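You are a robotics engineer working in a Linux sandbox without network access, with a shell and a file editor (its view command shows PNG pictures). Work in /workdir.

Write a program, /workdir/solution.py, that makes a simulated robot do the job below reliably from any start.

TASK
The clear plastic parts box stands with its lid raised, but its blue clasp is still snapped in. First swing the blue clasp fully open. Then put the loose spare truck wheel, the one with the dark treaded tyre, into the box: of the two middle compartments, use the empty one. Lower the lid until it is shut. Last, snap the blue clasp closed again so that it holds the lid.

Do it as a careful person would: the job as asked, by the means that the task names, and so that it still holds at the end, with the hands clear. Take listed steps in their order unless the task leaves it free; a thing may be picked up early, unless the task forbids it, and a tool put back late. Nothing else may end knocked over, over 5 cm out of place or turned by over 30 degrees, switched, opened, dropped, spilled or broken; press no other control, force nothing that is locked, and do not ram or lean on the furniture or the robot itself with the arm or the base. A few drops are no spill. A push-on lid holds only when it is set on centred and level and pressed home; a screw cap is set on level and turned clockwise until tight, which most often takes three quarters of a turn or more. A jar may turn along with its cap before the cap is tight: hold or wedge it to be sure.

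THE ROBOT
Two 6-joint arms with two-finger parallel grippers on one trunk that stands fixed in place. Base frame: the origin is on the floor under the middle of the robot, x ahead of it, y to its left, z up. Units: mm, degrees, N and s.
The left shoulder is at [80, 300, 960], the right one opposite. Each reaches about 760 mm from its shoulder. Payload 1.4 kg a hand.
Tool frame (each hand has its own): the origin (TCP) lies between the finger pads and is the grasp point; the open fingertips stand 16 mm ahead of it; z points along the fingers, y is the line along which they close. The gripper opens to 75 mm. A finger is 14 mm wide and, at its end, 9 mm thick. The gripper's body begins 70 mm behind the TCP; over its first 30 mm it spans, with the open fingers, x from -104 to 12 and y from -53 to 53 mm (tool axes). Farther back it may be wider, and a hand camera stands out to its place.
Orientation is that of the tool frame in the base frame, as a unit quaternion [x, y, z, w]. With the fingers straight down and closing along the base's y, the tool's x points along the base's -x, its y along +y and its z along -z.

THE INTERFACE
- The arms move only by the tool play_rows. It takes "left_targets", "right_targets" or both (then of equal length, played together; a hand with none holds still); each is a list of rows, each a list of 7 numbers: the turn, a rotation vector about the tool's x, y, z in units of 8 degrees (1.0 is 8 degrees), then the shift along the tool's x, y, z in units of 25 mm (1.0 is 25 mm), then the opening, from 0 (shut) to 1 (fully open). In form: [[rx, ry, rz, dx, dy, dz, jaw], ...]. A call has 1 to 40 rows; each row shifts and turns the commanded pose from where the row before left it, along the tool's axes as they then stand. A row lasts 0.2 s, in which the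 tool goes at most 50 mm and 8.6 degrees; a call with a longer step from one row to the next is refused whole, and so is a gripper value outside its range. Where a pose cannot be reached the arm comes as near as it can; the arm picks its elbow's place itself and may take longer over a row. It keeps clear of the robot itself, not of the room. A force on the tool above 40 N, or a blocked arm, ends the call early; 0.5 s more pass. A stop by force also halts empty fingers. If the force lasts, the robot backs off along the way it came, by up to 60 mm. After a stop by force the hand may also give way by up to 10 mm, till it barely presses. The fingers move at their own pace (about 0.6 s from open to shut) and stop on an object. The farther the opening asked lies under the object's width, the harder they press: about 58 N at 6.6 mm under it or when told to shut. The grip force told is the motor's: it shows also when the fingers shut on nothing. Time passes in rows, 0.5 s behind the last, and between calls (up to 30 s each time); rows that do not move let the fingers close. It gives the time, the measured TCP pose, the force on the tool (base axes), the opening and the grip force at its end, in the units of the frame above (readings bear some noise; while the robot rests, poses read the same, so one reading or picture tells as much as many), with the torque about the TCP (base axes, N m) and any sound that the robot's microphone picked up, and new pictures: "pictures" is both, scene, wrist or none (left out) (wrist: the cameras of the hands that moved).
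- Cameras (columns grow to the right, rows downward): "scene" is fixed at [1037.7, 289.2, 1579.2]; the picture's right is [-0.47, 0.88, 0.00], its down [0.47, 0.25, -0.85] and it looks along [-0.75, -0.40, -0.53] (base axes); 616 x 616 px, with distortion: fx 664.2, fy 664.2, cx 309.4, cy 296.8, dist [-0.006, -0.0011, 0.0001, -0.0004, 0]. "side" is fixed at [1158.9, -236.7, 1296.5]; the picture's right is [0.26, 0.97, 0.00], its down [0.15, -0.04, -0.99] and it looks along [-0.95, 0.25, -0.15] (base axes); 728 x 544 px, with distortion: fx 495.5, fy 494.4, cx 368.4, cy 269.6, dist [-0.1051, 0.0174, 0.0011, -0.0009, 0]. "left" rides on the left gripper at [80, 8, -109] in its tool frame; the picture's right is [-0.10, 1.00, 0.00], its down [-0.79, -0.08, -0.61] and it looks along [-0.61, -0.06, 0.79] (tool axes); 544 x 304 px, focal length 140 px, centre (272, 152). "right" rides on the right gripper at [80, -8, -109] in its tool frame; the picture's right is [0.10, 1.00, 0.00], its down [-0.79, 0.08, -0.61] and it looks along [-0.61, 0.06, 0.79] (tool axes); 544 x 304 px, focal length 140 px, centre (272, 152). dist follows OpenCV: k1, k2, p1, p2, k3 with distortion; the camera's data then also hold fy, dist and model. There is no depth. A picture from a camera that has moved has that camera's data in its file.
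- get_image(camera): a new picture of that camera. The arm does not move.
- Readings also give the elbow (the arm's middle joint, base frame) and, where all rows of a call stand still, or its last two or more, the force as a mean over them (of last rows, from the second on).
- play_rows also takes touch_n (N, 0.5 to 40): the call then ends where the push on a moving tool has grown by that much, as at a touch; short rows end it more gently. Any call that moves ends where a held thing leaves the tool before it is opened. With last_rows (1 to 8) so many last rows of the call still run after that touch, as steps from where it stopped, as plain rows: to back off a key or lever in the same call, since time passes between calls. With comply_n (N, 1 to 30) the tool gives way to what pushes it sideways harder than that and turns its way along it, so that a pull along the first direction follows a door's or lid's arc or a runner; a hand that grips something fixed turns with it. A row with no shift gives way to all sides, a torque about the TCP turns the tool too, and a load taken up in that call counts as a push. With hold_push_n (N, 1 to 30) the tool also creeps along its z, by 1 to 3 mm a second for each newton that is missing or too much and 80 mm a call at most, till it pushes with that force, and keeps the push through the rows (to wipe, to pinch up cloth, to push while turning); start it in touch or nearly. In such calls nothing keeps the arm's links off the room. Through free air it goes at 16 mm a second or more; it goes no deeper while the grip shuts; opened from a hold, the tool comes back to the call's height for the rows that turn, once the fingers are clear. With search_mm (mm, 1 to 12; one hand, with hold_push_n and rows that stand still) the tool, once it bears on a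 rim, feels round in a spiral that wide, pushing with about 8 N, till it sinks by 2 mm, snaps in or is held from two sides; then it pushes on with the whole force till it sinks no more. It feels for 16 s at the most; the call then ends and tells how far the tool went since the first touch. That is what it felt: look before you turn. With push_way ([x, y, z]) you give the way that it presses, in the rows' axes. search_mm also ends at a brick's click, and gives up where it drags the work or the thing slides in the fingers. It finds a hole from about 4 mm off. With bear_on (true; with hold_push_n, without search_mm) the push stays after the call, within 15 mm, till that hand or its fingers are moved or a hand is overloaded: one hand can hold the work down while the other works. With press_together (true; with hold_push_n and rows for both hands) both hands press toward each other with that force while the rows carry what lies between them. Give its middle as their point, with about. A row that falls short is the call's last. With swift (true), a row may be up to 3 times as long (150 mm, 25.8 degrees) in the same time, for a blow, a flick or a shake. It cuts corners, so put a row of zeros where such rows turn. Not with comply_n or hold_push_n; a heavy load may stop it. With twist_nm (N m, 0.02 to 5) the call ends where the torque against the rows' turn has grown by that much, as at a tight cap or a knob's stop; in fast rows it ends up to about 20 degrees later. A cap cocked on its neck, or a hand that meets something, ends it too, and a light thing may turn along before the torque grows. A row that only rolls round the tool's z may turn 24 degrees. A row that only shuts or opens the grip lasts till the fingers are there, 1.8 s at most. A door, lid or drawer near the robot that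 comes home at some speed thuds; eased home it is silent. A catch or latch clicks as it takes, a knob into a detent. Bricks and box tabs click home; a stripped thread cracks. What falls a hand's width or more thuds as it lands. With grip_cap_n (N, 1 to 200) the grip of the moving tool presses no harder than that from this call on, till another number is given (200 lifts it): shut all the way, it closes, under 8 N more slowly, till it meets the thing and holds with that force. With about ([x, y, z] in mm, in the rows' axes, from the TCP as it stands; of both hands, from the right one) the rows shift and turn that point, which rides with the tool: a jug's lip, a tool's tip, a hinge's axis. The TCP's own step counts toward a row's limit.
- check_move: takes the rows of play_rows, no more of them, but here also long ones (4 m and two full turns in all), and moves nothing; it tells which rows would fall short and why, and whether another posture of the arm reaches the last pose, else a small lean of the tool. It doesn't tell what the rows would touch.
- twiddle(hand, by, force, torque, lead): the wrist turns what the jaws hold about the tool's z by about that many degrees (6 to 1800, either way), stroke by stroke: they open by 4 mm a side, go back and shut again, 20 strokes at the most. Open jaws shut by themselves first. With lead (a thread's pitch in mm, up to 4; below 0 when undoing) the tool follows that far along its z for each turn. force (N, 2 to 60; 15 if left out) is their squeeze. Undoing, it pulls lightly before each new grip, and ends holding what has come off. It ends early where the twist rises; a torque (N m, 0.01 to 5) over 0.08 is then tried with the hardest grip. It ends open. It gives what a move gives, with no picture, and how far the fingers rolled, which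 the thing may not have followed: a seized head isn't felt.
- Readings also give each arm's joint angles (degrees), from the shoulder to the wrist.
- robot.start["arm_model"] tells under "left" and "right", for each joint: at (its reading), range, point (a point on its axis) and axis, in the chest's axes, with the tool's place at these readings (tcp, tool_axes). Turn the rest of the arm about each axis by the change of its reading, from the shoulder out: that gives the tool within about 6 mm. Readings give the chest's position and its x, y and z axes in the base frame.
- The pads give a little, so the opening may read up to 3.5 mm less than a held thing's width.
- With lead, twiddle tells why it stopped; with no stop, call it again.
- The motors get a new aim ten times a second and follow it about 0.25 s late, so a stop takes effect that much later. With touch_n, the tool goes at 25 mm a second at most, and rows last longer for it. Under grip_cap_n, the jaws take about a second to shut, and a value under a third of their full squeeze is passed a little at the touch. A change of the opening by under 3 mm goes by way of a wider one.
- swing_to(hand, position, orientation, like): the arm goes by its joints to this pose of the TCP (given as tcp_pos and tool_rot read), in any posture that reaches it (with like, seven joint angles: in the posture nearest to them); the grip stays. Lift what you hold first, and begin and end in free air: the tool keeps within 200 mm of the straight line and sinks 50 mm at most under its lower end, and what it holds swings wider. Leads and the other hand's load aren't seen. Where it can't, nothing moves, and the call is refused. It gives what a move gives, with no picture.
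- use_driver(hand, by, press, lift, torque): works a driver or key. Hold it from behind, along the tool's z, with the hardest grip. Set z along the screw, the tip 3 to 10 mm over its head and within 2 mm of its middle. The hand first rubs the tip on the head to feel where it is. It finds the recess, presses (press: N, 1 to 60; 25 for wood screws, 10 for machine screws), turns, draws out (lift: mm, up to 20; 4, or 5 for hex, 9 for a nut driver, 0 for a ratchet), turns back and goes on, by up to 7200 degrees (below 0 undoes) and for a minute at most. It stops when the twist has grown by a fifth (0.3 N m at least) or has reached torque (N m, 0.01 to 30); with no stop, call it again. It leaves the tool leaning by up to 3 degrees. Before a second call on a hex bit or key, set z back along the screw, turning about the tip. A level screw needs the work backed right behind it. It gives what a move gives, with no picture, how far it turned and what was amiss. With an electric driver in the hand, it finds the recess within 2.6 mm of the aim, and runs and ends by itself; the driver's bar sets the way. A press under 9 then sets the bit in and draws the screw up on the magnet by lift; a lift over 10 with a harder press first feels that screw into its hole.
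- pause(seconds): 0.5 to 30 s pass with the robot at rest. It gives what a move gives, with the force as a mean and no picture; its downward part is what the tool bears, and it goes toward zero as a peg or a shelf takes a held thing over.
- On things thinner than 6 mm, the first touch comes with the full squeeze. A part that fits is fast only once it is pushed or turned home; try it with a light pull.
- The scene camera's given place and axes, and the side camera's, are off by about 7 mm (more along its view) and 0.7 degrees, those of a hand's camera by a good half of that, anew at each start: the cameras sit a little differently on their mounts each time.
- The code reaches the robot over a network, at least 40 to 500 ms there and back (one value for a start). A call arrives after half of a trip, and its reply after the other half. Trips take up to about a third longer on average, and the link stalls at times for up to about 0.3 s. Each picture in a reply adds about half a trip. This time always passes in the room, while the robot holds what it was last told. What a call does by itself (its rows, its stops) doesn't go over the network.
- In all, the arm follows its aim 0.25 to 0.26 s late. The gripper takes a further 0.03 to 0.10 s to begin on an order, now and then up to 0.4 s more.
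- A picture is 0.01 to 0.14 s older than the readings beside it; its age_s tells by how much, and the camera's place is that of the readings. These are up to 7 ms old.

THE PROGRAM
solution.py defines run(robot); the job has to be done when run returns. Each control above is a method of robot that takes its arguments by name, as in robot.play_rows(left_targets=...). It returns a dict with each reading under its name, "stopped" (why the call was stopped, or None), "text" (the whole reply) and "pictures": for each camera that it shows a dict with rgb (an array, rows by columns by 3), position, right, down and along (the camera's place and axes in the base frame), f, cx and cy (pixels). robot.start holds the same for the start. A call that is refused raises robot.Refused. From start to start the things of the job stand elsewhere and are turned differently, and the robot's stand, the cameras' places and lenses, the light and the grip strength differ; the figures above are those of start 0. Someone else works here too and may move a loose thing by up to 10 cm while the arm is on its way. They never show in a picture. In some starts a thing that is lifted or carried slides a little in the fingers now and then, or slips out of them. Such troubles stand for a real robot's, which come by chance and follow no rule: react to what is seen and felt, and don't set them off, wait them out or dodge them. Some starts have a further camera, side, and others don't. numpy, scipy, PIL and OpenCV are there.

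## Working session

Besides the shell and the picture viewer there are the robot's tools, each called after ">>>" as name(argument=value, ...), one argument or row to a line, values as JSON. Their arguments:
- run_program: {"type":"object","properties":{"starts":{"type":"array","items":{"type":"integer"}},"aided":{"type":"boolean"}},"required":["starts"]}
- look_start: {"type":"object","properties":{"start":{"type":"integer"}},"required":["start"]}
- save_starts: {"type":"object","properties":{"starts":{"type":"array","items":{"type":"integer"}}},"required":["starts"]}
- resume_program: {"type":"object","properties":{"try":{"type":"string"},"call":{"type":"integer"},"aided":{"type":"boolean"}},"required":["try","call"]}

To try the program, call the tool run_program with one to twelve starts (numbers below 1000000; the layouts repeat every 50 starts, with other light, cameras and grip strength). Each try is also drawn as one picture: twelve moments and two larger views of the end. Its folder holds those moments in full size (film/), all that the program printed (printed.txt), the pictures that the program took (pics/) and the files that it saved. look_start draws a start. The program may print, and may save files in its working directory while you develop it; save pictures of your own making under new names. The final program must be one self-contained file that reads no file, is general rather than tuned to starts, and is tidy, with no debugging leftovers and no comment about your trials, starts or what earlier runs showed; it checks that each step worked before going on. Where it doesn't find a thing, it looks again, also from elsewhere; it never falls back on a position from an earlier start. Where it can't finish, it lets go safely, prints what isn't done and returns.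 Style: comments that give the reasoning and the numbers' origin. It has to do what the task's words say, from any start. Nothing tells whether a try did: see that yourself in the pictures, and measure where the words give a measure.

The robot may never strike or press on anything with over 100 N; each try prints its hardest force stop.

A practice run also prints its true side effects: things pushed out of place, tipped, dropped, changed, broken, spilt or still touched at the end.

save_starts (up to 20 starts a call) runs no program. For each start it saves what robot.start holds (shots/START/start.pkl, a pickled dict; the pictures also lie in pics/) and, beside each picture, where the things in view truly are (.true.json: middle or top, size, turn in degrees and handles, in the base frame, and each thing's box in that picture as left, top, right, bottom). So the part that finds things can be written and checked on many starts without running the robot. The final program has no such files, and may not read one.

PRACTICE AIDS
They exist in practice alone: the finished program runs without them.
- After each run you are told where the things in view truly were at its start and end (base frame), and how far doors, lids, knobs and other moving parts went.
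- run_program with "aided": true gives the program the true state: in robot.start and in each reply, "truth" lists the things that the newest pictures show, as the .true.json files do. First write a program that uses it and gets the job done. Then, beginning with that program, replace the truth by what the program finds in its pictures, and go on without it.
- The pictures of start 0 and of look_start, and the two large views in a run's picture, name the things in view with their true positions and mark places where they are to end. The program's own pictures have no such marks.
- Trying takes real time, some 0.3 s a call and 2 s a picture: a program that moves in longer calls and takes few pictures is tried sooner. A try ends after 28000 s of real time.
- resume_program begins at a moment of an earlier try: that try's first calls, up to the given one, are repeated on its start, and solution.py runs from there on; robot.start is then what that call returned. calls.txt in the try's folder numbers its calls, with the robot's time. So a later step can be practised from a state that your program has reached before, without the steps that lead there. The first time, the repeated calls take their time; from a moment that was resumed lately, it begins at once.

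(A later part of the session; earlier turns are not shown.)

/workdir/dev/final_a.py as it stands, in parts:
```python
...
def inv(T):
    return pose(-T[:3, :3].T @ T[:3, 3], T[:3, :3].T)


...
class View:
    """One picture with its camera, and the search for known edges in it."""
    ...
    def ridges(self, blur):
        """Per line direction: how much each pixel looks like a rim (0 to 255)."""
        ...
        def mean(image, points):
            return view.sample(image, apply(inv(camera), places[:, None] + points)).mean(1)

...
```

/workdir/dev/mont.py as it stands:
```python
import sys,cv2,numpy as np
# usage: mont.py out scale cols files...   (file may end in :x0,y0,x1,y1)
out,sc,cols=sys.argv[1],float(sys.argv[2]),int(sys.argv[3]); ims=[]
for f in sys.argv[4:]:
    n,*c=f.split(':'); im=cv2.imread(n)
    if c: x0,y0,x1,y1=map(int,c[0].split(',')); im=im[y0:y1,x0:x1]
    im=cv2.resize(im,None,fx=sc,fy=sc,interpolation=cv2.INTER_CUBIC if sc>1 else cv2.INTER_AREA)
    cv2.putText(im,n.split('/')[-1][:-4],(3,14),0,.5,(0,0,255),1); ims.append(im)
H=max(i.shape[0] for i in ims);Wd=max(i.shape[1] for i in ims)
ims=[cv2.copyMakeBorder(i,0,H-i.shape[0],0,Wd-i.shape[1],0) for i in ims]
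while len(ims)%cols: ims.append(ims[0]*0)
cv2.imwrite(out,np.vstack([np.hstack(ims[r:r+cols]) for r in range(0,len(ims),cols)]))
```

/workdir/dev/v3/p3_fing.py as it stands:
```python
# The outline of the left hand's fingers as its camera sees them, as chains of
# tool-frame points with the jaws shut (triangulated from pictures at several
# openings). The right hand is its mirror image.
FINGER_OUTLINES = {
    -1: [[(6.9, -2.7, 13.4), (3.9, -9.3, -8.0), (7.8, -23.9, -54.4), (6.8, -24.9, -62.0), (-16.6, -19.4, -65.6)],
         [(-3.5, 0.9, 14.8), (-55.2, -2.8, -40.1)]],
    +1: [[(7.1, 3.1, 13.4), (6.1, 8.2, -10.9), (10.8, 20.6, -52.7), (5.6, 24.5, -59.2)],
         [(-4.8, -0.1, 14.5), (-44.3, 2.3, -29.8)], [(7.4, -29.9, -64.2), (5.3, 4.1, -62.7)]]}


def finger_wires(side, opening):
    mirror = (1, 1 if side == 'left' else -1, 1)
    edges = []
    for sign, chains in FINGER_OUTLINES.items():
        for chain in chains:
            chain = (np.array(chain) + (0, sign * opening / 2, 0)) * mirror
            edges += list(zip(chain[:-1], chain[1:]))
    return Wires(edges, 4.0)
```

```bash
cd /workdir; cat solution.py | sed -n 1000,1500p; wc -l solution.py
```

```text
    def call(self, arm):
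        """Make this arm the one that works."""
        self.park(self.left if arm is self.right else self.right)
        if arm not in self.working:
            self.working.append(arm)

    def clear_hands(self):
        """Loosen whatever grip there is and park, as far as the arms can."""
        for arm in list(self.working):
            with suppress(Failed):
                arm.grip(min(arm.opening + 8, OPEN_JAW))
                self.park(arm)

    # -- looking

    def fixed_views(self):
        for arm in self.arms:
            self.park(arm)
        names = [name for name in ('scene', 'side') if name in self.robot.start['pictures']]
        return [View(self.robot.get_image(camera=name)['pictures'][name]) for name in names]

    def sight(self, arm, view):
        """A view paired with the box's pose in it."""
        return view, inv(arm.camera) @ self.belief.box

    def glance(self, arm):
        """A hand's picture, which also brings the belief up to date if enough of the box shows."""
        view = arm.view()
        self.belief.observe(arm, view, (1.5, 12))
        return view

    def look(self, arm, tool=None):
        """Locate the box from a pose in its frame; again if the hand turns out to be well off that pose."""
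        for _ in range(3):
            if tool is not None:
                arm.travel(self.belief.box @ tool)
            view, before = arm.view(), self.in_box(arm)[:3, 3]
            # The box is light: a touch shifts it by some mm, and someone may have moved it by 10 cm.
            if not self.belief.observe(arm, view, (1.5, 12, 45)):
                raise Failed(f'the {arm.side} hand does not see the box')
            if tool is None or np.linalg.norm(self.in_box(arm)[:3, 3] - before) < 15:
                break
        return view

    def find_box(self):
        """Find the box afresh with the fixed cameras or, failing them, with a hand's."""
        finds = [(view, *search_box(view)) for view in self.fixed_views()]
        for arm in self.arms:
            if max(share for *_, share in finds) < 0.5:
                self.call(arm)
                arm.travel(pose((330, 170 * arm.sign, 1120), hand_axes(-25 * arm.sign, 45)))
                view = arm.view()
                finds.append((view, *search_box(view)))
        view, box, share = max(finds, key=lambda find: find[2])
        if share < 0.5:
            raise Failed('the box is not to be seen')
        self.belief.restart(view.pose @ box)
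        self.sights = [(view, box) for view, box, share in finds if share >= 0.5]

    # -- the clasp

    def clasp_lean(self):
        """The least pitch at which the left arm reaches the clasp. Under 20 the fingers' slope meets the rim."""
        for spare, pitch in grid(SPARES, range(20, 42, 3)):
            if self.reaches(self.left, (holding((153, 50, 31), 180, pitch, TIP), self.over_clasp(pitch)), spare):
                return pitch
        raise Failed('the clasp is out of reach')

    @staticmethod
    def over_clasp(pitch):
        """A pose from which the camera, 130 mm or more over the bench, shows both the clasp and all the rims."""
        return pose((185, 50, 84 + 0.85 * pitch), hand_axes(180, pitch))

    def look_at_clasp(self, pitch, expected):
        """The clasp's angle, and the sight in which it was found."""
        sight = self.sight(self.left, self.look(self.left, self.over_clasp(pitch)))
        angle, match = clasp_angle(*sight, expected)
        if match < 0.45:
            raise Failed('the clasp is not to be made out')
        return angle, sight

    def lean_over_clasp(self, pitch):
        """Learn the arm's error with the hand leaning as it will in the next move."""
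        self.left.travel(self.belief.box @ self.over_clasp(pitch))
        self.glance(self.left)

    def swing_clasp(self, angle, by, pitch, height):
        """Pinch the clasp's sides, `height` mm up its plate, and turn the hand about its pivot.

        A pinch passes on a torque alone, so the loose box stays put. Beyond the
        clasp's stop the hand turns about its fingertips, and the pads slip.
        Gives the angle to which the clasp was led.
        """
        arm, box = self.left, self.belief.box
        pinch = box @ holding(apply(clasp_pose(angle), (7, 0, height)), 180, pitch, TIP)
        arm.follow([pinch @ pose((0, 0, -25))], 15, jaw=CLASP_WIDTH + 20)
        arm.follow([pinch @ pose((0, 0, -4))], 6)
        arm.settle(pinch)
        # The snap needs the firmer hold.
        arm.grip(0, 15 if angle < 15 else 8, 6)
        held = abs(arm.opening - CLASP_WIDTH) < 5
        if held:
            # The aim keeps its lead over the soft joints; only the true fingertips go round the pivot.
            goals, free = [arm.aim @ arm.error], min(by, CLASP_OPEN - angle)
            lead = pose(goals[0][:3, 3] - arm.pose[:3, 3])
            for centre, degrees in ((PIVOT, free), (apply(clasp_pose(CLASP_OPEN), (7, 0, height)), by - free)):
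                axis, start = lead @ box @ pose(centre), goals[-1]
                goals += [axis @ pose(rotation=turn('y', a)) @ inv(axis) @ start
                          for a in np.linspace(0, degrees, int(np.ceil(abs(degrees) / 3.5)) + 1)[1:]]
            arm.follow(goals[1:])
        arm.grip(CLASP_WIDTH + 20)
        arm.nudge(-25 * arm.pose[:3, 2])
        arm.follow([pose((0, 0, 30)) @ arm.pose], 15, jaw=OPEN_JAW)
        self.belief.doubt(3)
        return angle + by * held

    def open_clasp(self):
        self.call(self.left)
        lean, led_to = self.clasp_lean(), 0
        for _ in range(8):
            angle, sight = self.look_at_clasp(lean, min(led_to, CLASP_OPEN))
            # Near the stop the picture reads up to 8 degrees low, so a stroke beyond the stop makes sure.
            if led_to >= CLASP_OPEN + 6 and angle >= CLASP_OPEN - 10:
                self.sights.append(sight)
                return
            led_to = self.swing_clasp(angle, min(STEEPEST - lean, CLASP_OPEN + 10 - angle), lean, 10)
        raise Failed('the clasp does not open')

    def push_clasp(self, angle):
        """Push the plate home with the shut fingertips; the lid's lip leaves no room for a pinch there.

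        At a pitch of 48 the fingers' slope stands upright. The tips follow the
        plate's arc, so that they do not rub, and stop at the click. True if it came.
        """
        arm, pitch = self.left, 48

        def against(angle, gap):
            point = apply(clasp_pose(angle), (8.8, 0, 14)) + (gap, 0, 0)
            return self.belief.box @ holding(point, 180, pitch, TIP_CORNER)

        self.lean_over_clasp(pitch)
        arm.follow([pose((0, 0, 25)) @ against(angle, 22)], 15, jaw=0)
        arm.follow([against(angle, 14)], 8)
        arm.settle(against(angle, 14), 2)
        arm.heard = ''
        # The last steps aim up to 5 mm too deep, for what error the pose may still have.
        for step in [(angle, 6), *((a, a / 15) for a in np.arange(angle - 6, 3, -7)), (0, 0), (0, -2.5), (0, -5)]:
            arm.settle(against(*step), 1, 3, 2)
            if 'click' in arm.heard:
                break
        arm.nudge(self.belief.box[:3, :3] @ (25, 0, 15))
        arm.follow([pose((0, 0, 20)) @ arm.pose], 15, jaw=OPEN_JAW)
        self.belief.doubt(3)
        return 'click' in arm.heard

    def snap_clasp(self):
        self.call(self.left)
        lean, expected, pushes, clicked = self.clasp_lean(), CLASP_OPEN, 0, False
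        for _ in range(7):
            angle, sight = self.look_at_clasp(lean, expected)
            if self.lid_in([sight]):
                raise Failed('the lid is not shut')
            # The snap pulls the clasp in from 8 degrees, so it rests either at 0 or well outside.
            if angle <= 6 and clicked or angle <= 4 and pushes > 1:
                return
            if angle > 46:
                # Only from about 40 degrees on do the fingertips get under the plate.
                by = min(angle - 38, STEEPEST - lean)
                self.lean_over_clasp(lean + by)
                expected = self.swing_clasp(angle, -by, lean + by, 17)
            else:
                clicked, pushes = self.push_clasp(angle), pushes + 1
                expected = 0 if clicked else angle
        raise Failed('the clasp does not snap in')

    # -- the wheel

    def way_in(self, arm, point, pitch, spare):
        """The heading nearest to the arm's own plane at which it can hold the wheel at a point, or None."""
        for yaw in self.bearing(arm, point) + np.array([0, 15, -15, 30, -30, 45, -45, 60, -60, 75, -75]):
            tools = holding(point, yaw, pitch), holding((*point[:2], CARRY_Z + 6), yaw, pitch)
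            if self.reaches(arm, tools, spare) and closing_clearance(tools, OPEN_JAW, self.lid).min() > 3:
                return yaw
        return None

    def ways_down(self, spare, steepest):
        """Arm, pitch, heading and point for setting the wheel into its compartment, the best way first."""
        ways = []
        for arm in self.arms:
            for swerve, pitch in grid(np.arange(-45, 46, 15), np.arange(10, steepest + 1, 5)):
                yaw = self.bearing(arm, self.compartment) + swerve
                tools = [holding((*self.compartment[:2], z), yaw, pitch) for z in (20, CARRY_Z + 6)]
                if self.reaches(arm, tools, spare):
                    cost, point = release_point(self.compartment, yaw, pitch, GRASP, self.lid)
                    # A steep hand close to the arm's own plane is the surest.
                    ways.append((cost + 0.15 * pitch + 0.03 * abs(swerve), arm, pitch, yaw, point))
        return [way for cost, *way in sorted(ways, key=lambda way: way[0]) if cost < 50]

    def first_carry(self, wheel, ways, spare):
        """The first of the ways that can also begin at the wheel, with the heading there; or None."""
        starts = {}
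        for arm, pitch, yaw, point in ways:
            if (arm, pitch) not in starts:
                starts[arm, pitch] = self.way_in(arm, wheel, pitch, spare)
            start = starts[arm, pitch]
            if start is not None and yaw is not None:
                ends = holding((*wheel[:2], CARRY_Z), start, pitch), holding((*point[:2], CARRY_Z), yaw, pitch)
                if clearance(between(*ends, 20, 10), OPEN_JAW, self.lid).min() > 10:
                    return arm, pitch, start, yaw, point
        return None

    def plan_carry(self, wheel):
        """Arm, pitch, heading at the wheel, and heading and point where it is set down.

        The pitch is the same at both ends, so the wheel stays level. If no arm
        reaches both the wheel and the compartment, one arm first puts it in
        front of the box for the other. None if there is no way.
        """
        # A wheel whose middle is nearer to the box than its radius cannot lie flat on the bench.
        if (abs(wheel[:2]) < np.add((RIM_U, RIM_V), WHEEL_RADIUS - 3)).all():
            return None
        # At a pitch of 50 the camera only just clears the bench, so that comes late.
        for spare, steepest in zip(np.repeat(SPARES, (1, 2, 1)), (45, 45, 50, 50)):
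            ways = self.ways_down(spare, steepest)
            plan = self.first_carry(wheel, ways, spare)
            for relay in RELAYS:
                if plan is None and self.first_carry(relay, ways, spare):
                    halfway = ((arm, pitch, self.way_in(arm, relay, pitch, spare), relay)
                               for pitch in range(10, steepest + 1, 5) for arm in self.arms)
                    plan = self.first_carry(wheel, halfway, spare)
            if plan is not None:
                return plan
        return None

    def find_wheel(self):
        """The wheel's middle, in the box frame, from the fixed cameras or, failing them, from the left hand's."""
        bench = grid(np.arange(330, 850, 6), np.arange(-450, 600, 6), [self.belief.box[2, 3] + WHEEL_HALF])
        places = apply(inv(self.belief.box), bench)
        finds = [search_wheel(view, inv(self.belief.box) @ view.pose, places) for view in self.fixed_views()]
        for point in ((250, -60, 190), (100, 0, 190)):
            if max(score for _, score in finds) < 0.55:
                self.call(self.left)
                view = self.look(self.left, pose(point, hand_axes(200, 45)))
                finds.append(search_wheel(view, inv(self.belief.box) @ self.left.camera, places))
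        place, score = max(finds, key=lambda find: find[1])
        # A wheel that has fallen onto its tread shows little of its face; a closer look then follows.
        if score < (0.3 if self.retrying else 0.5):
            raise Failed('the wheel is not to be seen')
        return place

    def wheel_near(self, arm, view, guess):
        """The wheel's middle as a hand sees it, within the 10 cm and a bit by which it may have been moved."""
        camera, steps = inv(self.belief.box) @ arm.camera, np.arange(-125, 126, 5)
        places = grid(steps + guess[0], steps + guess[1], [WHEEL_HALF])
        places[:, 2] += FLOOR_Z * (abs(places[:, :2]) < (RIM_U, RIM_V)).all(1)
        place, score = search_wheel(view, camera, places)
        wheel, share = fit_wheel([self.sight(arm, view)], pose(place), (10, 10, 10, 2, 2, 0.1))
        if score < 0.35 or share < 0.35:
            raise Failed('the wheel is not where it was')
        return wheel[:3, 3]

    def is_stowed(self, wheel):
        """Whether the wheel lies within its compartment and below the rims, give or take 4 mm."""
        inside = (abs(wheel - self.compartment)[:2] < COMPARTMENT_SIZE / 2 - WHEEL_RADIUS + 4).all()
        return inside and wheel[2] + WHEEL_HALF < RIM_Z + 2

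    @staticmethod
    def has_wheel(arm, width=2 * WHEEL_RADIUS):
        """The pads give by 1.5 mm. A grip off the middle reads less; one that takes in a wall, 2.4 mm more."""
        return width - 9 < arm.opening < width + 0.5

    def hover(self, arm, wheel, yaw, pitch):
        """Close in on the wheel in two looks. Gives its middle, and whether the open jaws stand right above it."""
        arm.travel(self.belief.box @ holding((*wheel[:2], CARRY_Z + 6), yaw, pitch), OPEN_JAW)
        seen = self.wheel_near(arm, self.glance(arm), wheel)
        if np.linalg.norm(seen - wheel) > 15:
            return seen, False
        # The fingertips are then 20 mm over the wheel and 10 over the rims.
        arm.follow([self.belief.box @ holding(seen + (0, 0, 38), yaw, pitch)], 15)
        wheel = self.wheel_near(arm, self.glance(arm), seen)
        return wheel, np.linalg.norm(wheel - seen) < 15

    def take_wheel(self, arm, grasp, width=2 * WHEEL_RADIUS):
        self.lower(arm, grasp)
        # 35 N hold a toy wheel many times over, without squashing its tyre.
        arm.grip(0, 35, 6)
        if not self.has_wheel(arm, width):
            raise Failed('the fingers missed the wheel')

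    def carry(self, arm, wheel, start, pitch, yaw, point):
        """Pick the wheel up and set it down at the point; after a mishap, back where it was."""
        grasp = self.belief.box @ holding(wheel, start, pitch)
        arm.settle(pose((0, 0, 2 * WHEEL_HALF + 2)) @ grasp, 1.5, 3)
        self.take_wheel(arm, grasp)
        raised = pose((0, 0, CARRY_Z - wheel[2])) @ grasp
        try:
            arm.follow([raised], 10)
            self.set_down(arm, yaw, pitch, point)
        except Failed:
            if self.has_wheel(arm):
                # Back higher up, since the wheel may have slid down in the fingers.
                raised = pose((0, 0, FALLEN_Z - CARRY_Z)) @ raised
                arm.nudge((0, 0, raised[2, 3] - arm.pose[2, 3]))
                arm.follow([raised], 15)
                self.lower(arm, pose((0, 0, 3)) @ grasp)
            raise
        arm.grip(RELEASE_JAW)
        arm.nudge((0, 0, 30), 6)
        arm.follow([self.belief.box @ holding((*point[:2], CARRY_Z + 6), yaw, pitch)], 12, jaw=OPEN_JAW)
        self.belief.doubt(3)

    @staticmethod
    def lower(arm, goal):
        """Straight down to a goal. The last 5 mm go by the readings, as the soft joints may sink that much."""
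        arm.nudge((0, 0, goal[2, 3] + 5 - arm.pose[2, 3]), 5)
        arm.settle(goal, 1.5, 3)

    def set_down(self, arm, yaw, pitch, point):
        """Bring the held wheel to a point, allowing for how it has come to sit in the fingers."""
        arm.follow([self.belief.box @ holding((*point[:2], CARRY_Z), yaw, pitch)], 18)
        into_box = abs(point[0]) < RIM_U
        view = self.look(arm) if into_box else self.glance(arm)
        level = inv(holding((0, 0, 0), 0, pitch))
        wheel, share = fit_wheel([(view, inv(arm.mount))], level, (6, 1.5, 6, 4, 8, 0.1))
        spot = wheel[:3, 3] if share > 0.5 else GRASP
        if into_box:
            point = release_point(self.compartment, yaw, pitch, spot, self.lid)[1]
        above = self.belief.box @ holding((*point[:2], CARRY_Z - 10), yaw, pitch, spot)
        arm.follow([pose((0, 0, 6)) @ above], 12)
        arm.settle(above, 1.5, 4)
        if not self.has_wheel(arm):
            raise Failed('the wheel slipped out')
        self.lower(arm, self.belief.box @ holding(point, yaw, pitch, spot))

    def bring(self, arm):
        """Call an arm to the box, where it learns its own error and the bench's height."""
        if arm not in self.working:
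            self.call(arm)
            self.look(arm, GATE if arm is self.right else self.over_clasp(35))

    def cheapest(self, arm, options, spare):
        """Of pairs of a cost and a pose in the box frame, the cheapest that the arm can come down to; or None."""
        return next(((cost, tool) for cost, tool in sorted(options, key=lambda option: option[0])
                     if self.reaches(arm, (tool, at_height(tool, FALLEN_Z)), spare)), None)

    def inspect(self, place):
        """The pose of a wheel that may have fallen any way, by all cameras together; None if they disagree."""
        self.find_box()
        for pitch in range(15, 61, 5):
            for arm in self.arms:
                tool = holding((*place[:2], FALLEN_Z), self.bearing(arm, place), pitch)
                if self.reaches(arm, [tool], SPARES[1]):
                    self.bring(arm)
                    arm.travel(self.belief.box @ tool)
                    wheel, share = fit_fallen_wheel([*self.sights, self.sight(arm, self.glance(arm))], place)
                    # Walls and dark parts beside the wheel may hide half of its outlines.
                    return wheel if share > 0.45 else None
        raise Failed('the wheel is out of reach')

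    def plan_retrieval(self, wheel):
        """An arm, its grasp of a fallen wheel, and its pose when it lays the wheel on the bench."""
        for spare in SPARES:
            plans = []
            for arm in self.arms:
                grasp = self.cheapest(arm, fallen_grasps(wheel, self.bearing(arm, wheel[:3, 3]), self.lid), spare)
                if grasp is None:
                    continue
                cost, tool = grasp
                ways = [layings(inv(tool) @ wheel, relay, self.bearing(arm, relay), self.lid) for relay in RELAYS]
                laid = self.cheapest(arm, sum(ways, []), spare)
                if laid is not None:
                    plans.append((cost, arm, tool, laid[1]))
            if plans:
                return min(plans, key=lambda plan: plan[0])[1:]
        raise Failed('there is no way to take the fallen wheel')

    def retrieve(self, wheel):
        """Lift a fallen wheel and lay it on the bench, as level as the hand can turn it. Gives its middle."""
        arm, grasp, laid = self.plan_retrieval(wheel)
        self.bring(arm)
        arm.travel(self.belief.box @ at_height(grasp, FALLEN_Z))
        self.glance(arm)
        above = pose((0, 0, 25)) @ self.belief.box @ grasp
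        arm.follow([above], 10, jaw=FALLEN_JAW)
        arm.settle(above, 1.2, 4)
        self.take_wheel(arm, self.belief.box @ grasp, 2 * (WHEEL_HALF if stands(wheel) else WHEEL_RADIUS))
        arm.follow([self.belief.box @ at_height(tool, FALLEN_Z) for tool in (grasp, laid)], 12)
        self.glance(arm)
        self.lower(arm, self.belief.box @ laid)
        arm.grip(OPEN_JAW)
        # Back along the fingers first: one of them may be under the wheel.
        arm.nudge(-35 * arm.pose[:3, 2], 5)
        arm.follow([self.belief.box @ at_height(laid, FALLEN_Z)], 12)
        self.belief.doubt(3)
        return np.r_[apply(laid, GRASP)[:2], WHEEL_HALF]

    def recover(self, place):
        """The middle of a wheel that may have fallen any way, once it lies stowed or ready to be carried."""
        wheel = self.inspect(place)
        if wheel is None:
            # On the open bench the close looks before the grasp can still tell whether it lies flat.
            if self.plan_carry(place):
                return place
            raise Failed('the wheel is not to be made out')
        middle = wheel[:3, 3]
        # A flat wheel's fit leans by up to 5 degrees; this allows for 8.
        if self.is_stowed(middle) or wheel[2, 2] > 0.99 and self.plan_carry(middle):
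            return middle
        return self.retrieve(wheel)

    def stow_wheel(self):
        self.lid = self.lid_in(self.sights)
        if self.lid < 60:
            raise Failed('the lid is not up')
        if self.compartment is None:
            self.compartment = min(COMPARTMENTS, key=lambda c: sum(clutter(*sight, c) for sight in self.sights))
        wheel = self.find_wheel()
        if self.retrying:
            wheel = self.recover(wheel)
        for _ in range(10):
            if self.is_stowed(wheel):
                return
            plan = self.plan_carry(wheel)
            if plan is None:
                wheel = self.recover(wheel)
                continue
            arm, pitch, start, yaw, point = plan
            if arm not in self.working:
                # What the arm learns at the box may change the plan.
                self.bring(arm)
                continue
            wheel, ready = self.hover(arm, wheel, start, pitch)
            if ready:
                self.carry(arm, wheel, start, pitch, yaw, point)
                wheel = self.wheel_near(arm, self.glance(arm), point)
        raise Failed('the wheel does not get into its compartment')

    # -- the lid

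    @staticmethod
    def lid_in(sights):
        """The lid's angle in these sights; 0 if no edge of it shows apart from the rims."""
        angle, evidence = lid_angle(sights)
        # An edge of the lid makes 150 px or more; lines seen through the clear box make up to 60.
        return angle if evidence > 90 else 0.0

    def fork_lid(self):
        """Take the raised lid's side edge loosely between the right hand's fingers. Gives the lid's angle."""
        arm = self.right
        # The lid lies in the middle between the open fingers when they are 12 mm over.
        arm.travel(self.belief.box @ fork(self.lid) @ pose((0, 12, -80)), OPEN_JAW)
        angle, evidence = lid_angle([self.sight(arm, arm.view())], self.lid - 10, self.lid + 10)
        if evidence < 15:
            raise Failed('the lid is not where it was')
        astride = self.belief.box @ fork(angle) @ pose((0, 12, 0))
        try:
            arm.follow([astride @ pose((0, 0, -50)), astride], 10)
            arm.settle(astride, 2, 3)
            arm.grip(FORK_JAW)
        except Failed:
            self.leave_raised_lid()
            raise
        return angle

    def leave_raised_lid(self):
        self.right.grip(OPEN_JAW)
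        self.right.nudge(-80 * self.right.pose[:3, 2])

    def lead_lid(self, start, end):
        """Move the fork along the lid's arc, in steps of 2.5 degrees."""
        angles = np.linspace(start, end, int(abs(end - start) / 2.5) + 2)
        self.right.follow([self.belief.box @ fork(angle) for angle in angles], 12)

    def ease_lid_down(self, top):
        """Let the lid ride down on the lower finger; a firm grip would drag the light box after the arm's errors."""
        arm = self.right
        try:
            for start, end in ((top - 3, 40), (40, 14)):
                self.lead_lid(start, end)
                self.belief.doubt(3)
                self.glance(arm)
            arm.follow([self.belief.box @ wedge(13, 16)], 4)
            arm.settle(self.belief.box @ wedge(13, 14), 1.5, 3, 3)
        except Failed:
            # Below 70 degrees the lid would fall, so it goes back up before the hand lets go.
            here = self.in_box(arm)[:3, 3]
            self.lead_lid(min(np.arange(6, top), key=lambda a: np.linalg.norm(fork(a)[:3, 3] - here)), top - 3)
            self.leave_raised_lid()
            raise
        self.glance(arm)
        # The lid is flush with the wall, so the finger has to leave before it is shut: the lid slides
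        # down the tip and drops the last 7 mm. A touch of the rim would drag the box along, and the
        # slanting tip, 9 mm thick, reaches 7 mm lower; this way keeps it 4 mm clear.
        arm.heard = ''
        try:
            for depth, height in ((10, 12), (7, 11), (4, 9.5), (1, 7.5), (-2, 7), (-6, 7), (-10, 7)):
                if not arm.heard:
                    arm.settle(self.belief.box @ wedge(depth, height), 1.2, 2, 2)
        finally:
            arm.nudge(self.belief.box[:3, :3] @ (0, 8, 8), 3)
            arm.nudge(self.belief.box[:3, :3] @ (0, 22, 10))
1521 solution.py
```

```bash
cd /workdir; P=runs/024_start341/pics; python3 dev/mont.py /tmp/m1.png 1.0 3 $P/011_left.png $P/029_left.png $P/044_left.png $P/057_left.png $P/065_left.png $P/082_left.png $P/090_left.png $P/106_left.png $P/176_left.png $P/182_left.png $P/189_left.png $P/202_left.png; cat runs/024_start341/calls.txt | cut -c1-160 | sed -n 1,70p
```

```text
1 3.9 s play_rows
2 6.6 s play_rows
3 9.0 s play_rows
4 11.8 s play_rows
5 11.9 s get_image
6 12.5 s get_image
7 22.5 s play_rows
8 22.7 s get_image
9 27.4 s play_rows
10 29.0 s play_rows
11 29.9 s play_rows
12 30.9 s play_rows
13 31.8 s play_rows
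14 32.7 s play_rows
15 33.7 s play_rows
16 37.0 s play_rows
17 40.1 s play_rows
18 41.8 s play_rows
19 43.6 s play_rows
20 44.7 s play_rows
21 49.1 s play_rows
22 49.3 s get_image
23 53.5 s play_rows
24 55.0 s play_rows
25 56.0 s play_rows
26 56.9 s play_rows
27 60.2 s play_rows
28 63.5 s play_rows
29 65.2 s play_rows
30 66.7 s play_rows
31 67.9 s play_rows
32 72.3 s play_rows
33 72.5 s get_image
34 77.0 s play_rows
35 78.5 s play_rows
36 79.4 s play_rows
37 82.8 s play_rows
38 84.6 s play_rows
39 86.8 s play_rows
40 88.3 s play_rows
41 89.6 s play_rows
42 92.0 s play_rows
43 92.2 s get_image
44 96.1 s play_rows
45 101.4 s play_rows
46 101.6 s get_image
47 101.9 s get_image
48 112.5 s play_rows
49 112.7 s get_image
50 117.5 s play_rows
51 119.0 s play_rows
52 120.0 s play_rows
53 120.9 s play_rows
54 121.8 s play_rows
55 122.7 s play_rows
56 123.7 s play_rows
57 127.1 s play_rows
58 128.9 s play_rows
59 131.1 s play_rows
60 132.6 s play_rows
61 133.7 s play_rows
62 136.3 s play_rows
63 136.5 s get_image
64 140.8 s play_rows
65 145.9 s play_rows
66 146.2 s get_image
67 146.6 s get_image
68 156.4 s play_rows
69 156.6 s get_image
70 161.2 s play_rows
```

View /tmp/m1.png

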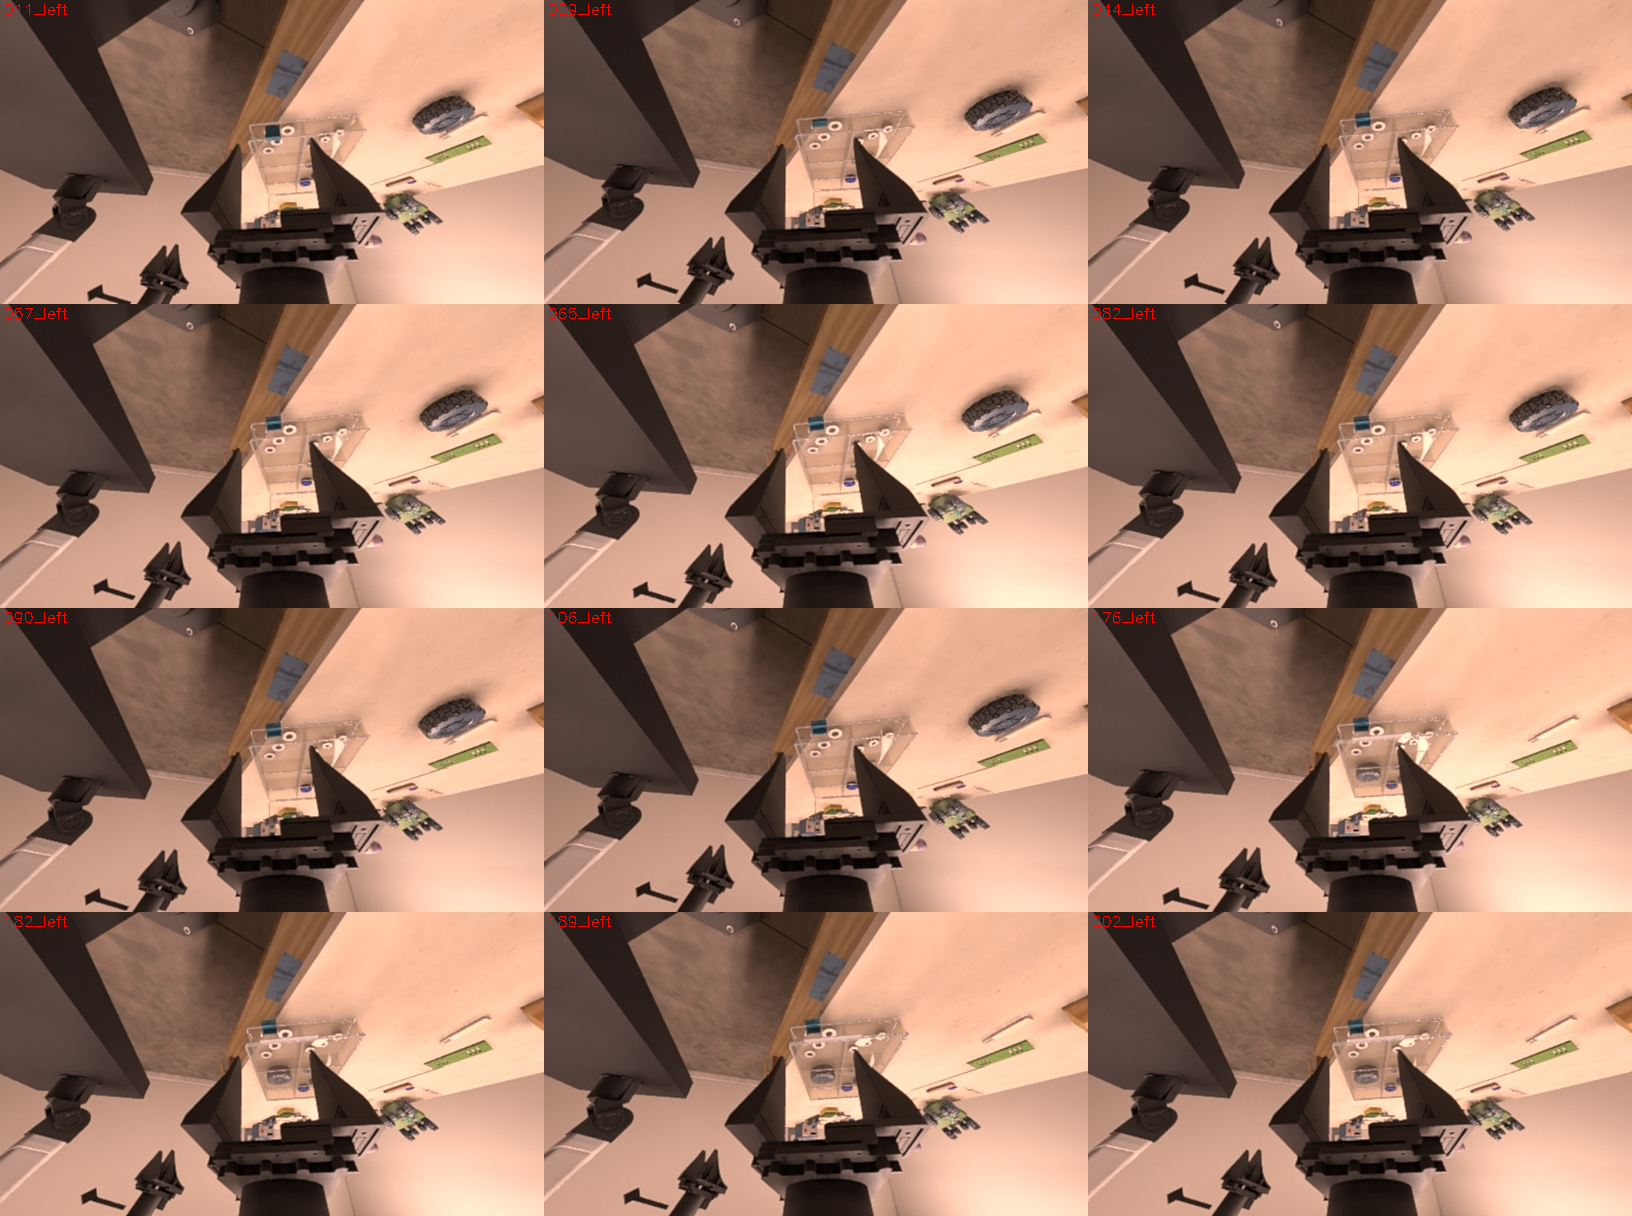

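```bash
cd /workdir; sed -n 1500,1521p solution.py; cat mk2.sh; cat dev/hook2.py; cat dev/lib.py; cat runs/024_start341/pics/176_left.json
```

```text
            arm.nudge(self.belief.box[:3, :3] @ (0, 22, 10))
            self.belief.doubt(3)

    def lower_lid(self):
        arm = self.right
        self.call(arm)
        self.lid = self.lid_in([*self.sights, self.sight(arm, self.look(arm, GATE))])
        if self.lid >= 60:
            self.ease_lid_down(self.fork_lid())
        self.lid = self.lid_in([self.sight(arm, self.look(arm, pose((70, 125, 110), hand_axes(-90, 35))))])
        if self.lid:
            raise Failed(f'the lid stands at {self.lid:.0f} degrees')


def run(robot):
    job = Job(robot)
    steps = [('open the clasp', job.open_clasp), ('put the wheel into its compartment', job.stow_wheel),
             ('shut the lid', job.lower_lid), ('snap the clasp closed', job.snap_clasp)]
    while steps and job.attempt(*steps[0]):
        steps.pop(0)
    job.clear_hands()
    print('Not done: ' + '; '.join(name for name, _ in steps) + '.' if steps else 'Done.')
#!/bin/bash
# ./mk2.sh = with dev hook ; ./mk2.sh final = without
cd /workdir; H=dev/hook2.py; [ "$1" = final ] && H=
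cat dev/p1_geom.py dev/p2_view.py dev/p3_fing.py dev/p5_find.py dev/p4_arm.py dev/p6_plan.py dev/p7_job.py $H > solution.py; python3 -m py_compile solution.py


# ---- dev hook
import pickle, traceback
np.set_printoptions(precision=1, suppress=True, linewidth=200)
LOG=[];_F=open('dbg.txt','w');TR={};REC=[None]
def say(*a): print(*a,file=_F,flush=True)
class Rec:
    def __init__(s,robot):
        s._r=robot;s.start=robot.start;s.Refused=robot.Refused;LOG.append(dict(robot.start,call='start',n=0));s.n=0;REC[0]=s;s.note(robot.start)
    def note(s,r):
        for x in r.get('truth',[]): TR[x['name']]=x
    def __getattr__(s,name):
        f=getattr(s._r,name)
        def g(**k):
            r=f(**k);s.n+=1;LOG.append(dict(r,call=name,args=k,n=s.n));s.note(r)
            ex={a:b for a,b in r.items() if not any(a.endswith(e) for e in('tcp_pos','tool_rot','contact_force','ft_torque','gripper_width','gripper_force','joint angles','elbow','mean force','z of')) and a not in('text','pictures','truth','time_s','chest position','chest axes','taken') and b}
            if ex: say('   !call',s.n,ex)
            return r
        return g
def state():
    if not TR: return ''
    g=lambda n,k:TR.get(n,{}).get(k);b=TR['clear parts box'];B=pose([*b['centre'][:2],860],turn('z',b['yaw']-90))
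    w=g('spare truck wheel','centre')
    return '| c %s l %s box %s %s w %s'%(g('parts box clasp','now'),g('parts box lid','now'),b['centre'][:2],b['yaw'],w and apply(inv(B),w))
def short(x):
    if isinstance(x,Arm): return x.side[0].upper()
    if isinstance(x,(View,dict)): return '.'
    if isinstance(x,np.ndarray): return '.' if x.ndim>1 else str(x)
    if isinstance(x,(tuple,list)): return '('+' '.join(short(y) for y in x)+')'
    if isinstance(x,(float,np.floating)): return '%.3g'%x
    return str(x)
def trace(owner,name,extra=None):
    f=owner[name] if isinstance(owner,dict) else getattr(owner,name)
    def g(*a,**k):
        try: r=f(*a,**k)
        except Exception as e: say(REC[0].n,name,'RAISED',repr(e)[:150]);raise
        say(REC[0].n,name,short([x for x in a if not isinstance(x,Job)]),'->',short(r),extra(*a) if extra else '')
        return r
    if isinstance(owner,dict): owner[name]=g
    else: setattr(owner,name,g)
FITS=[];_fit=View.fit
def fit2(v,*a):
    r=_fit(v,*a);FITS.append(r);return r
View.fit=fit2
_obs=Belief.observe
def obs2(b,arm,view,slides):
    FITS.clear();p0=(inv(b.box)@arm.pose)[:3,3];ok=_obs(b,arm,view,slides);p=(inv(b.box)@arm.pose)[:3,3]
    LOG[-1]['belief']=(b.box.copy(),arm.camera)
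    say(REC[0].n,'obs',arm.side[0],int(ok),'/'.join('%d:%.2f'%f[2:] for f in FITS),'n%.1f'%np.linalg.norm(FITS[0][0]),'d',p-p0,'at',p.round(),state());return ok
Belief.observe=obs2
_fw=fit_wheel
def fit_wheel(*a):
    r=_fw(*a);len(a[0])>1 or say(REC[0].n,'fit_wheel d',step_of(inv(a[1])@r[0])[:5],'%.2f'%r[1]);return r
for n in ('recover','retrieve','plan_carry','find_wheel','wheel_near','swing_clasp','push_clasp','carry','open_clasp','stow_wheel','lower_lid','snap_clasp','find_box'): trace(Job,n)
trace(Arm,'grip',lambda a,*r:'w %.1f'%a.opening)
for n in ('lid_angle','clasp_angle','search_box','search_wheel'): trace(globals(),n)
_ff=fit_fallen_wheel
def fit_fallen_wheel(sights,place):
    r=_ff(sights,place);t=TR.get('spare truck wheel',{})
    LOG[-1]['fallen']=([(v.rgb.astype(np.uint8),v.f,v.centre,v.dist,b) for v,b in sights],place,dict(TR))
    say(REC[0].n,'FALLEN',r[0][:3,3],'axis',(r[0][:3,2]*100).round(),'tilt %.0f share %.2f'%(np.degrees(np.arccos(r[0][2,2])),r[1]),'true tilt',t.get('tilt'),state());return r
_pr=Job.plan_retrieval
def pr(j,w):
    a,T,X=_pr(j,w);say('   pick',a.side,'z',(T[:3,2]*100).round(),'y',(T[:3,1]*100).round(),'at',apply(T,GRASP),'gap %.1f'%closing_clearance([T],FALLEN_JAW,j.lid)[0],'laid tilt %.0f'%np.degrees(np.arccos(abs((X@inv(T)@w)[2,2]))));return a,T,X
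Job.plan_retrieval=pr
_run=run
def run(robot):
    try: _run(Rec(robot))
    except Exception: say(traceback.format_exc());print('CRASH',traceback.format_exc()[-300:])
    finally: pickle.dump(LOG,open('log.pkl','wb'))
for f in ['p1_geom','p2_view','p3_fing','p5_find','p4_arm','p6_plan','p7_job','dbg']: exec(open(f'/workdir/dev/{f}.py').read())

import time
{"position": [335.6, 207.8, 1032.6], "right": [0.8735, 0.4861, 0.026], "down": [0.2273, -0.4543, 0.8614], "along": [0.4305, -0.7465, -0.5073], "f": 140.3, "cx": 272.0, "cy": 152.0, "age_s": 0.051}
```

```bash
cd /workdir; cat > /tmp/a.py <<'E'
exec(open('dev/lib.py').read())
from PIL import Image
import json
def load(p):
    d=json.load(open(p+'.json'));d['rgb']=np.array(Image.open(p+'.png').convert('RGB'));return d
rows=[]
for p in ['runs/024_start341/pics/057_left','runs/024_start341/pics/176_left']:
    d=load(p);v=View(d);c=(slice(95,205),slice(225,385));rgb=v.rgb
    print(p,'bench',rgb[60:70,420:440].reshape(-1,3).mean(0),'in box',rgb[160:175,270:290].reshape(-1,3).mean(0), 'sat',(rgb[c][...,0]>=254).mean())
    def n(a):
        a=a[c];a=a-cv2.GaussianBlur(a,(0,0),4);return np.repeat(np.uint8(np.clip(128+a*12,0,255))[...,None],3,2)
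    L=np.log(rgb+8)
    rows.append(np.hstack([np.uint8(rgb[c]),n(v.lines),np.repeat(v.ridges(0).max(0)[c][...,None],3,2)]))
im=np.vstack(rows);Image.fromarray(cv2.resize(im,None,fx=3.5,fy=3.5,interpolation=cv2.INTER_CUBIC)).save('/tmp/m2.png')
E
python3 /tmp/a.py; ls runs | wc -l; du -sh runs; df -h /workdir | tail -1; for r in runs/*; do [ -d $r/pics ] && echo -n "$(basename $r) "; done | cut -c1-1500
```

```text
runs/024_start341/pics/057_left bench [246.2 185.9 154.7] in box [218.2 164.6 134.1] sat 0.24170454545454545
runs/024_start341/pics/176_left bench [254.5 192.9 160.4] in box [146.6 119.1 108.7] sat 0.240625
117
3.2G	runs
/dev/vda        252G  4.8G   77G   6% /
002_start1 021_start205 021_start219 021_start223 021_start234 021_start237 021_start243 021_start247 022_start201 022_start211 022_start219 022_start226 022_start234 022_start237 022_start238 022_start244 023_start1010 023_start1013 023_start1040 023_start1048 023_start2003 023_start3027 023_start5037 023_start8031 024_start303 024_start310 024_start316 024_start324 024_start329 024_start336 024_start340 024_start341 024_start345 024_start349 
```

View /tmp/m2.png

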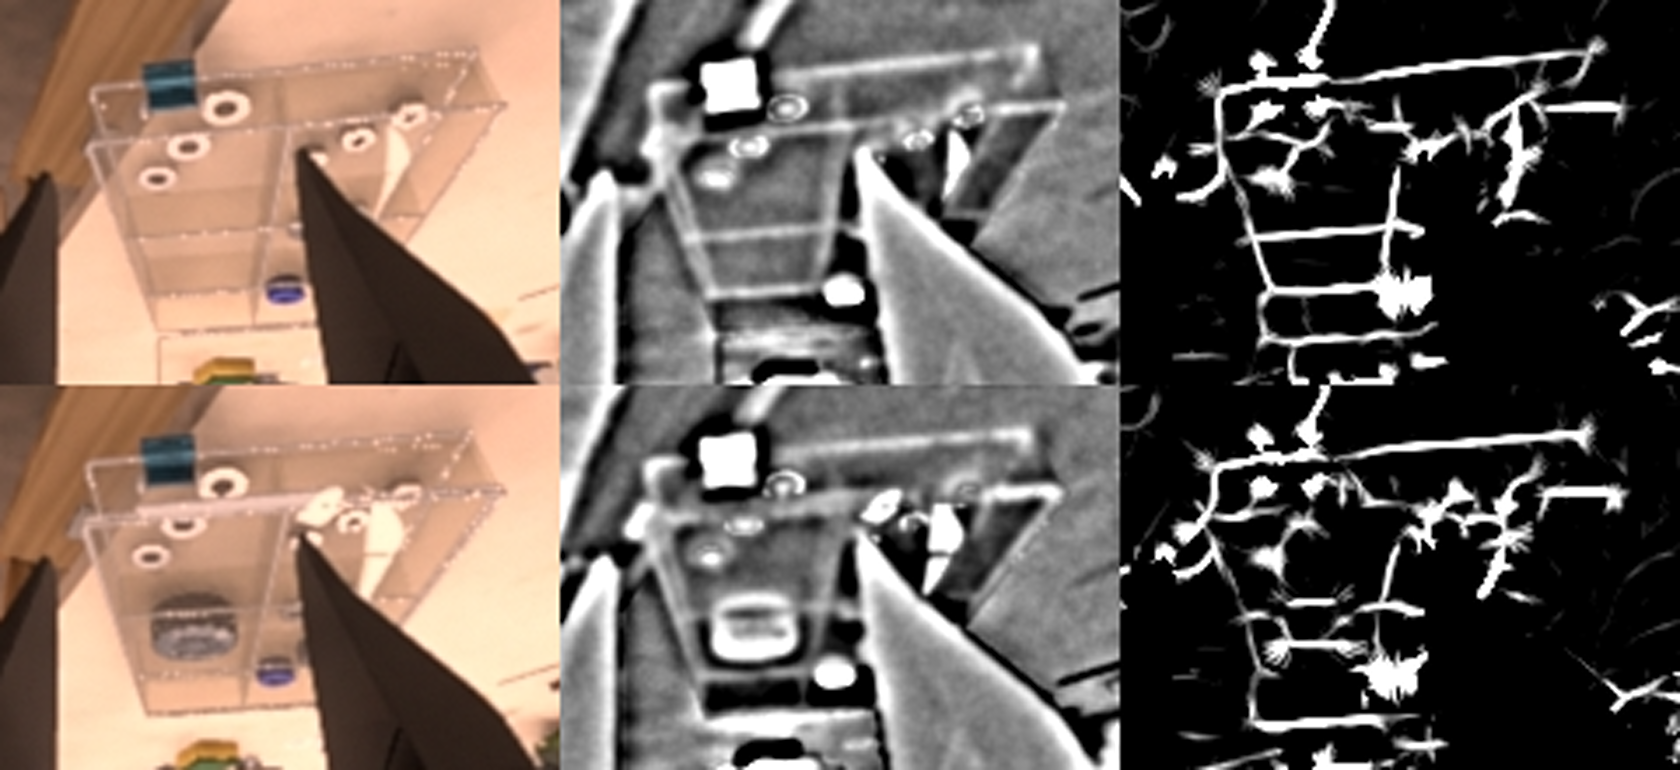

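```bash
cd /workdir; cat > /tmp/b.py <<'E'
import glob,json,numpy as np,os
from PIL import Image
def cast(p):
    rgb=np.array(Image.open(p).convert('RGB')).astype(float);g=rgb.mean(2);m=g>np.percentile(g,70)
    return np.median(rgb[m],0),(rgb[m][:,0]>=254).mean(),(rgb[m][:,2]>=254).mean()
rows=[]
for r in sorted(glob.glob('runs/02[1-4]_*')):
    for cam in('left','right','scene','side'):
        ps=sorted(glob.glob(r+'/pics/*_%s.png'%cam))[1:]
        if not ps: continue
        c,s,sb=cast(ps[0]);rows.append((c[2]/c[0],c[1]/c[0],c,s,sb,os.path.basename(r),cam))
rows.sort(key=lambda r:r[0])
for r in rows[:14]+rows[-8:]: print('%.2f %.2f'%r[:2],r[2],'%.2f %.2f'%r[3:5],*r[5:])
print(len(rows),np.percentile([r[0] for r in rows],[10,25,50,75,90]))
E
python3 /tmp/b.py; ls runs/022_start201 runs/023_start1010 runs/021_start205; cat dev/dbg.py | head -50
```

```text
0.66 0.78 [254. 198. 168.] 0.60 0.00 024_start341 left
0.83 0.90 [230. 206. 190.] 0.02 0.00 024_start340 right
0.87 0.93 [199. 186. 173.] 0.00 0.00 023_start5037 left
0.89 0.96 [204. 195. 181.] 0.00 0.00 024_start340 side
0.89 0.92 [197. 182. 175.] 0.00 0.00 022_start201 side
0.89 0.94 [230. 216. 205.] 0.01 0.00 021_start247 side
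0.91 0.96 [223. 213. 203.] 0.00 0.00 021_start223 right
0.91 0.96 [214. 205. 195.] 0.00 0.00 023_start1040 left
0.91 0.96 [217. 208. 198.] 0.00 0.00 024_start324 scene
0.91 0.95 [242. 231. 221.] 0.28 0.01 024_start341 right
0.92 0.97 [237. 229. 217.] 0.01 0.00 022_start211 right
0.92 0.98 [245. 239. 225.] 0.31 0.05 024_start324 left
0.92 0.96 [209. 201. 192.] 0.00 0.00 021_start223 side
0.92 0.96 [216. 208. 199.] 0.00 0.00 022_start201 scene
1.04 1.04 [218. 226. 227.] 0.00 0.01 023_start1013 side
1.06 1.03 [200. 207. 212.] 0.00 0.02 024_start329 side
1.07 1.03 [215. 222. 229.] 0.00 0.17 024_start329 right
1.07 1.03 [233. 241. 250.] 0.05 0.39 022_start238 scene
1.09 1.07 [181. 193. 197.] 0.00 0.00 022_start237 right
1.09 1.06 [185. 197. 202.] 0.00 0.01 021_start237 right
1.10 1.07 [199. 212. 219.] 0.00 0.00 022_start238 left
1.14 1.10 [201. 222. 230.] 0.00 0.04 021_start243 left
125 [0.91971469 0.94285714 0.96680498 1.         1.02329357]
runs/021_start205:
calls.txt
dbg.txt
film
film.png
log.pkl
pics
printed.txt
solution.py

runs/022_start201:
calls.txt
dbg.txt
film
film.png
log.pkl
pics
printed.txt
solution.py

runs/023_start1010:
calls.txt
dbg.txt
film
film.png
log.pkl
pics
printed.txt
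solution.py
import pickle,json,glob
np.set_printoptions(precision=1, suppress=True, linewidth=170)
def draw(view,T,edges,sc=2,col=(0,0,255),im=None):
    if im is None: im=cv2.resize(np.uint8(view.rgb[:,:,::-1]),None,fx=sc,fy=sc,interpolation=cv2.INTER_CUBIC)
    w=Wires(edges,8)
    for p in view.project(apply(T,w.points)):
        if view.inside(p,0): cv2.circle(im,tuple(np.rint((p+.5)*sc-.5).astype(int).tolist()),1,col,-1)
    return im
def sheet(ims,cols,path):
    H=max(i.shape[0] for i in ims);Wd=max(i.shape[1] for i in ims)
    ims=[cv2.copyMakeBorder(i,0,H-i.shape[0],0,Wd-i.shape[1],0) for i in ims]
    while len(ims)%cols: ims.append(ims[0]*0)
    cv2.imwrite(path,np.vstack([np.hstack(ims[r:r+cols]) for r in range(0,len(ims),cols)]))
def true_things(i):
    T={}
    for f in glob.glob(f'/workdir/shots/{i}/pics/*.true.json'):
        for t in json.load(open(f))['things']: T.setdefault(t['name'],t)
    return T
def true_box(i):
    b=true_things(i%50)['clear parts box']
    return pose([*b['centre'][:2],860],turn('z',b['yaw']-90))
def read_pose(r,h): return pose(r[h+'_tcp_pos'],Rotation.from_quat(r[h+'_tool_rot']).as_matrix())
```

>>> save_starts(
  starts=[500000,500051,500102,500153,500204,500255,500306,500357,500408,500459,500510,500561,500612,500663,500714,500765,500816,500867,500918,500969],
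)

```text
shots/500000: start.pkl, pics/000_scene.true.json, pics/000_right.true.json, pics/000_left.true.json, pics/000_side.true.json
shots/500051: start.pkl, pics/000_scene.true.json, pics/000_right.true.json, pics/000_left.true.json, pics/000_side.true.json
shots/500102: start.pkl, pics/000_scene.true.json, pics/000_right.true.json, pics/000_left.true.json, pics/000_side.true.json
shots/500153: start.pkl, pics/000_scene.true.json, pics/000_right.true.json, pics/000_left.true.json, pics/000_side.true.json
shots/500204: start.pkl, pics/000_scene.true.json, pics/000_right.true.json, pics/000_left.true.json, pics/000_side.true.json
shots/500255: start.pkl, pics/000_scene.true.json, pics/000_right.true.json, pics/000_left.true.json, pics/000_side.true.json
shots/500306: start.pkl, pics/000_scene.true.json, pics/000_right.true.json, pics/000_left.true.json, pics/000_side.true.json
shots/500357: start.pkl, pics/000_scene.true.json, pics/000_right.true.json, pics/000_left.true.json, pics/000_side.true.json
shots/500408: start.pkl, pics/000_scene.true.json, pics/000_right.true.json, pics/000_left.true.json, pics/000_side.true.json
shots/500459: start.pkl, pics/000_scene.true.json, pics/000_right.true.json, pics/000_left.true.json, pics/000_side.true.json
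shots/500510: start.pkl, pics/000_scene.true.json, pics/000_right.true.json, pics/000_left.true.json, pics/000_side.true.json
shots/500561: start.pkl, pics/000_scene.true.json, pics/000_right.true.json, pics/000_left.true.json, pics/000_side.true.json
shots/500612: start.pkl, pics/000_scene.true.json, pics/000_right.true.json, pics/000_left.true.json, pics/000_side.true.json
shots/500663: start.pkl, pics/000_scene.true.json, pics/000_right.true.json, pics/000_left.true.json, pics/000_side.true.json
shots/500714: start.pkl, pics/000_scene.true.json, pics/000_right.true.json, pics/000_left.true.json, pics/000_side.true.json
shots/500765: start.pkl, pics/000_scene.true.json, pics/000_right.true.json, pics/000_left.true.json, pics/000_side.true.json
shots/500816: start.pkl, pics/000_scene.true.json, pics/000_right.true.json, pics/000_left.true.json, pics/000_side.true.json
shots/500867: start.pkl, pics/000_scene.true.json, pics/000_right.true.json, pics/000_left.true.json, pics/000_side.true.json
shots/500918: start.pkl, pics/000_scene.true.json, pics/000_right.true.json, pics/000_left.true.json, pics/000_side.true.json
shots/500969: start.pkl, pics/000_scene.true.json, pics/000_right.true.json, pics/000_left.true.json, pics/000_side.true.json
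```

```bash
cd /workdir; cat > dev/mkset.py <<'E'
# dataset of hand pictures with the box's pose in them
exec(open('dev/lib.py').read())
from PIL import Image
import os
S=[]
for r in sorted(glob.glob('runs/02[13]_*')):
    L=pickle.load(open(r+'/log.pkl','rb'))
    for e in L:
        if 'belief' in e and e.get('pictures'):
            box,cam=e['belief'];(side,p),=e['pictures'].items()
            S.append((os.path.basename(r),e['n'],side,p,inv(cam)@box))
    del L
print(len(S),len(set(s[0] for s in S)))
pickle.dump(S,open('/tmp/set.pkl','wb'))
E
python3 dev/mkset.py; ls -la /tmp/set.pkl; python3 dev/mont.py /tmp/x.png 0.5 4 shots/{0,1,2,3}/pics/*_left.png
```

```text
407 15
-rw-r--r-- 1 agent agent 202154968 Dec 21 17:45 /tmp/set.pkl
```

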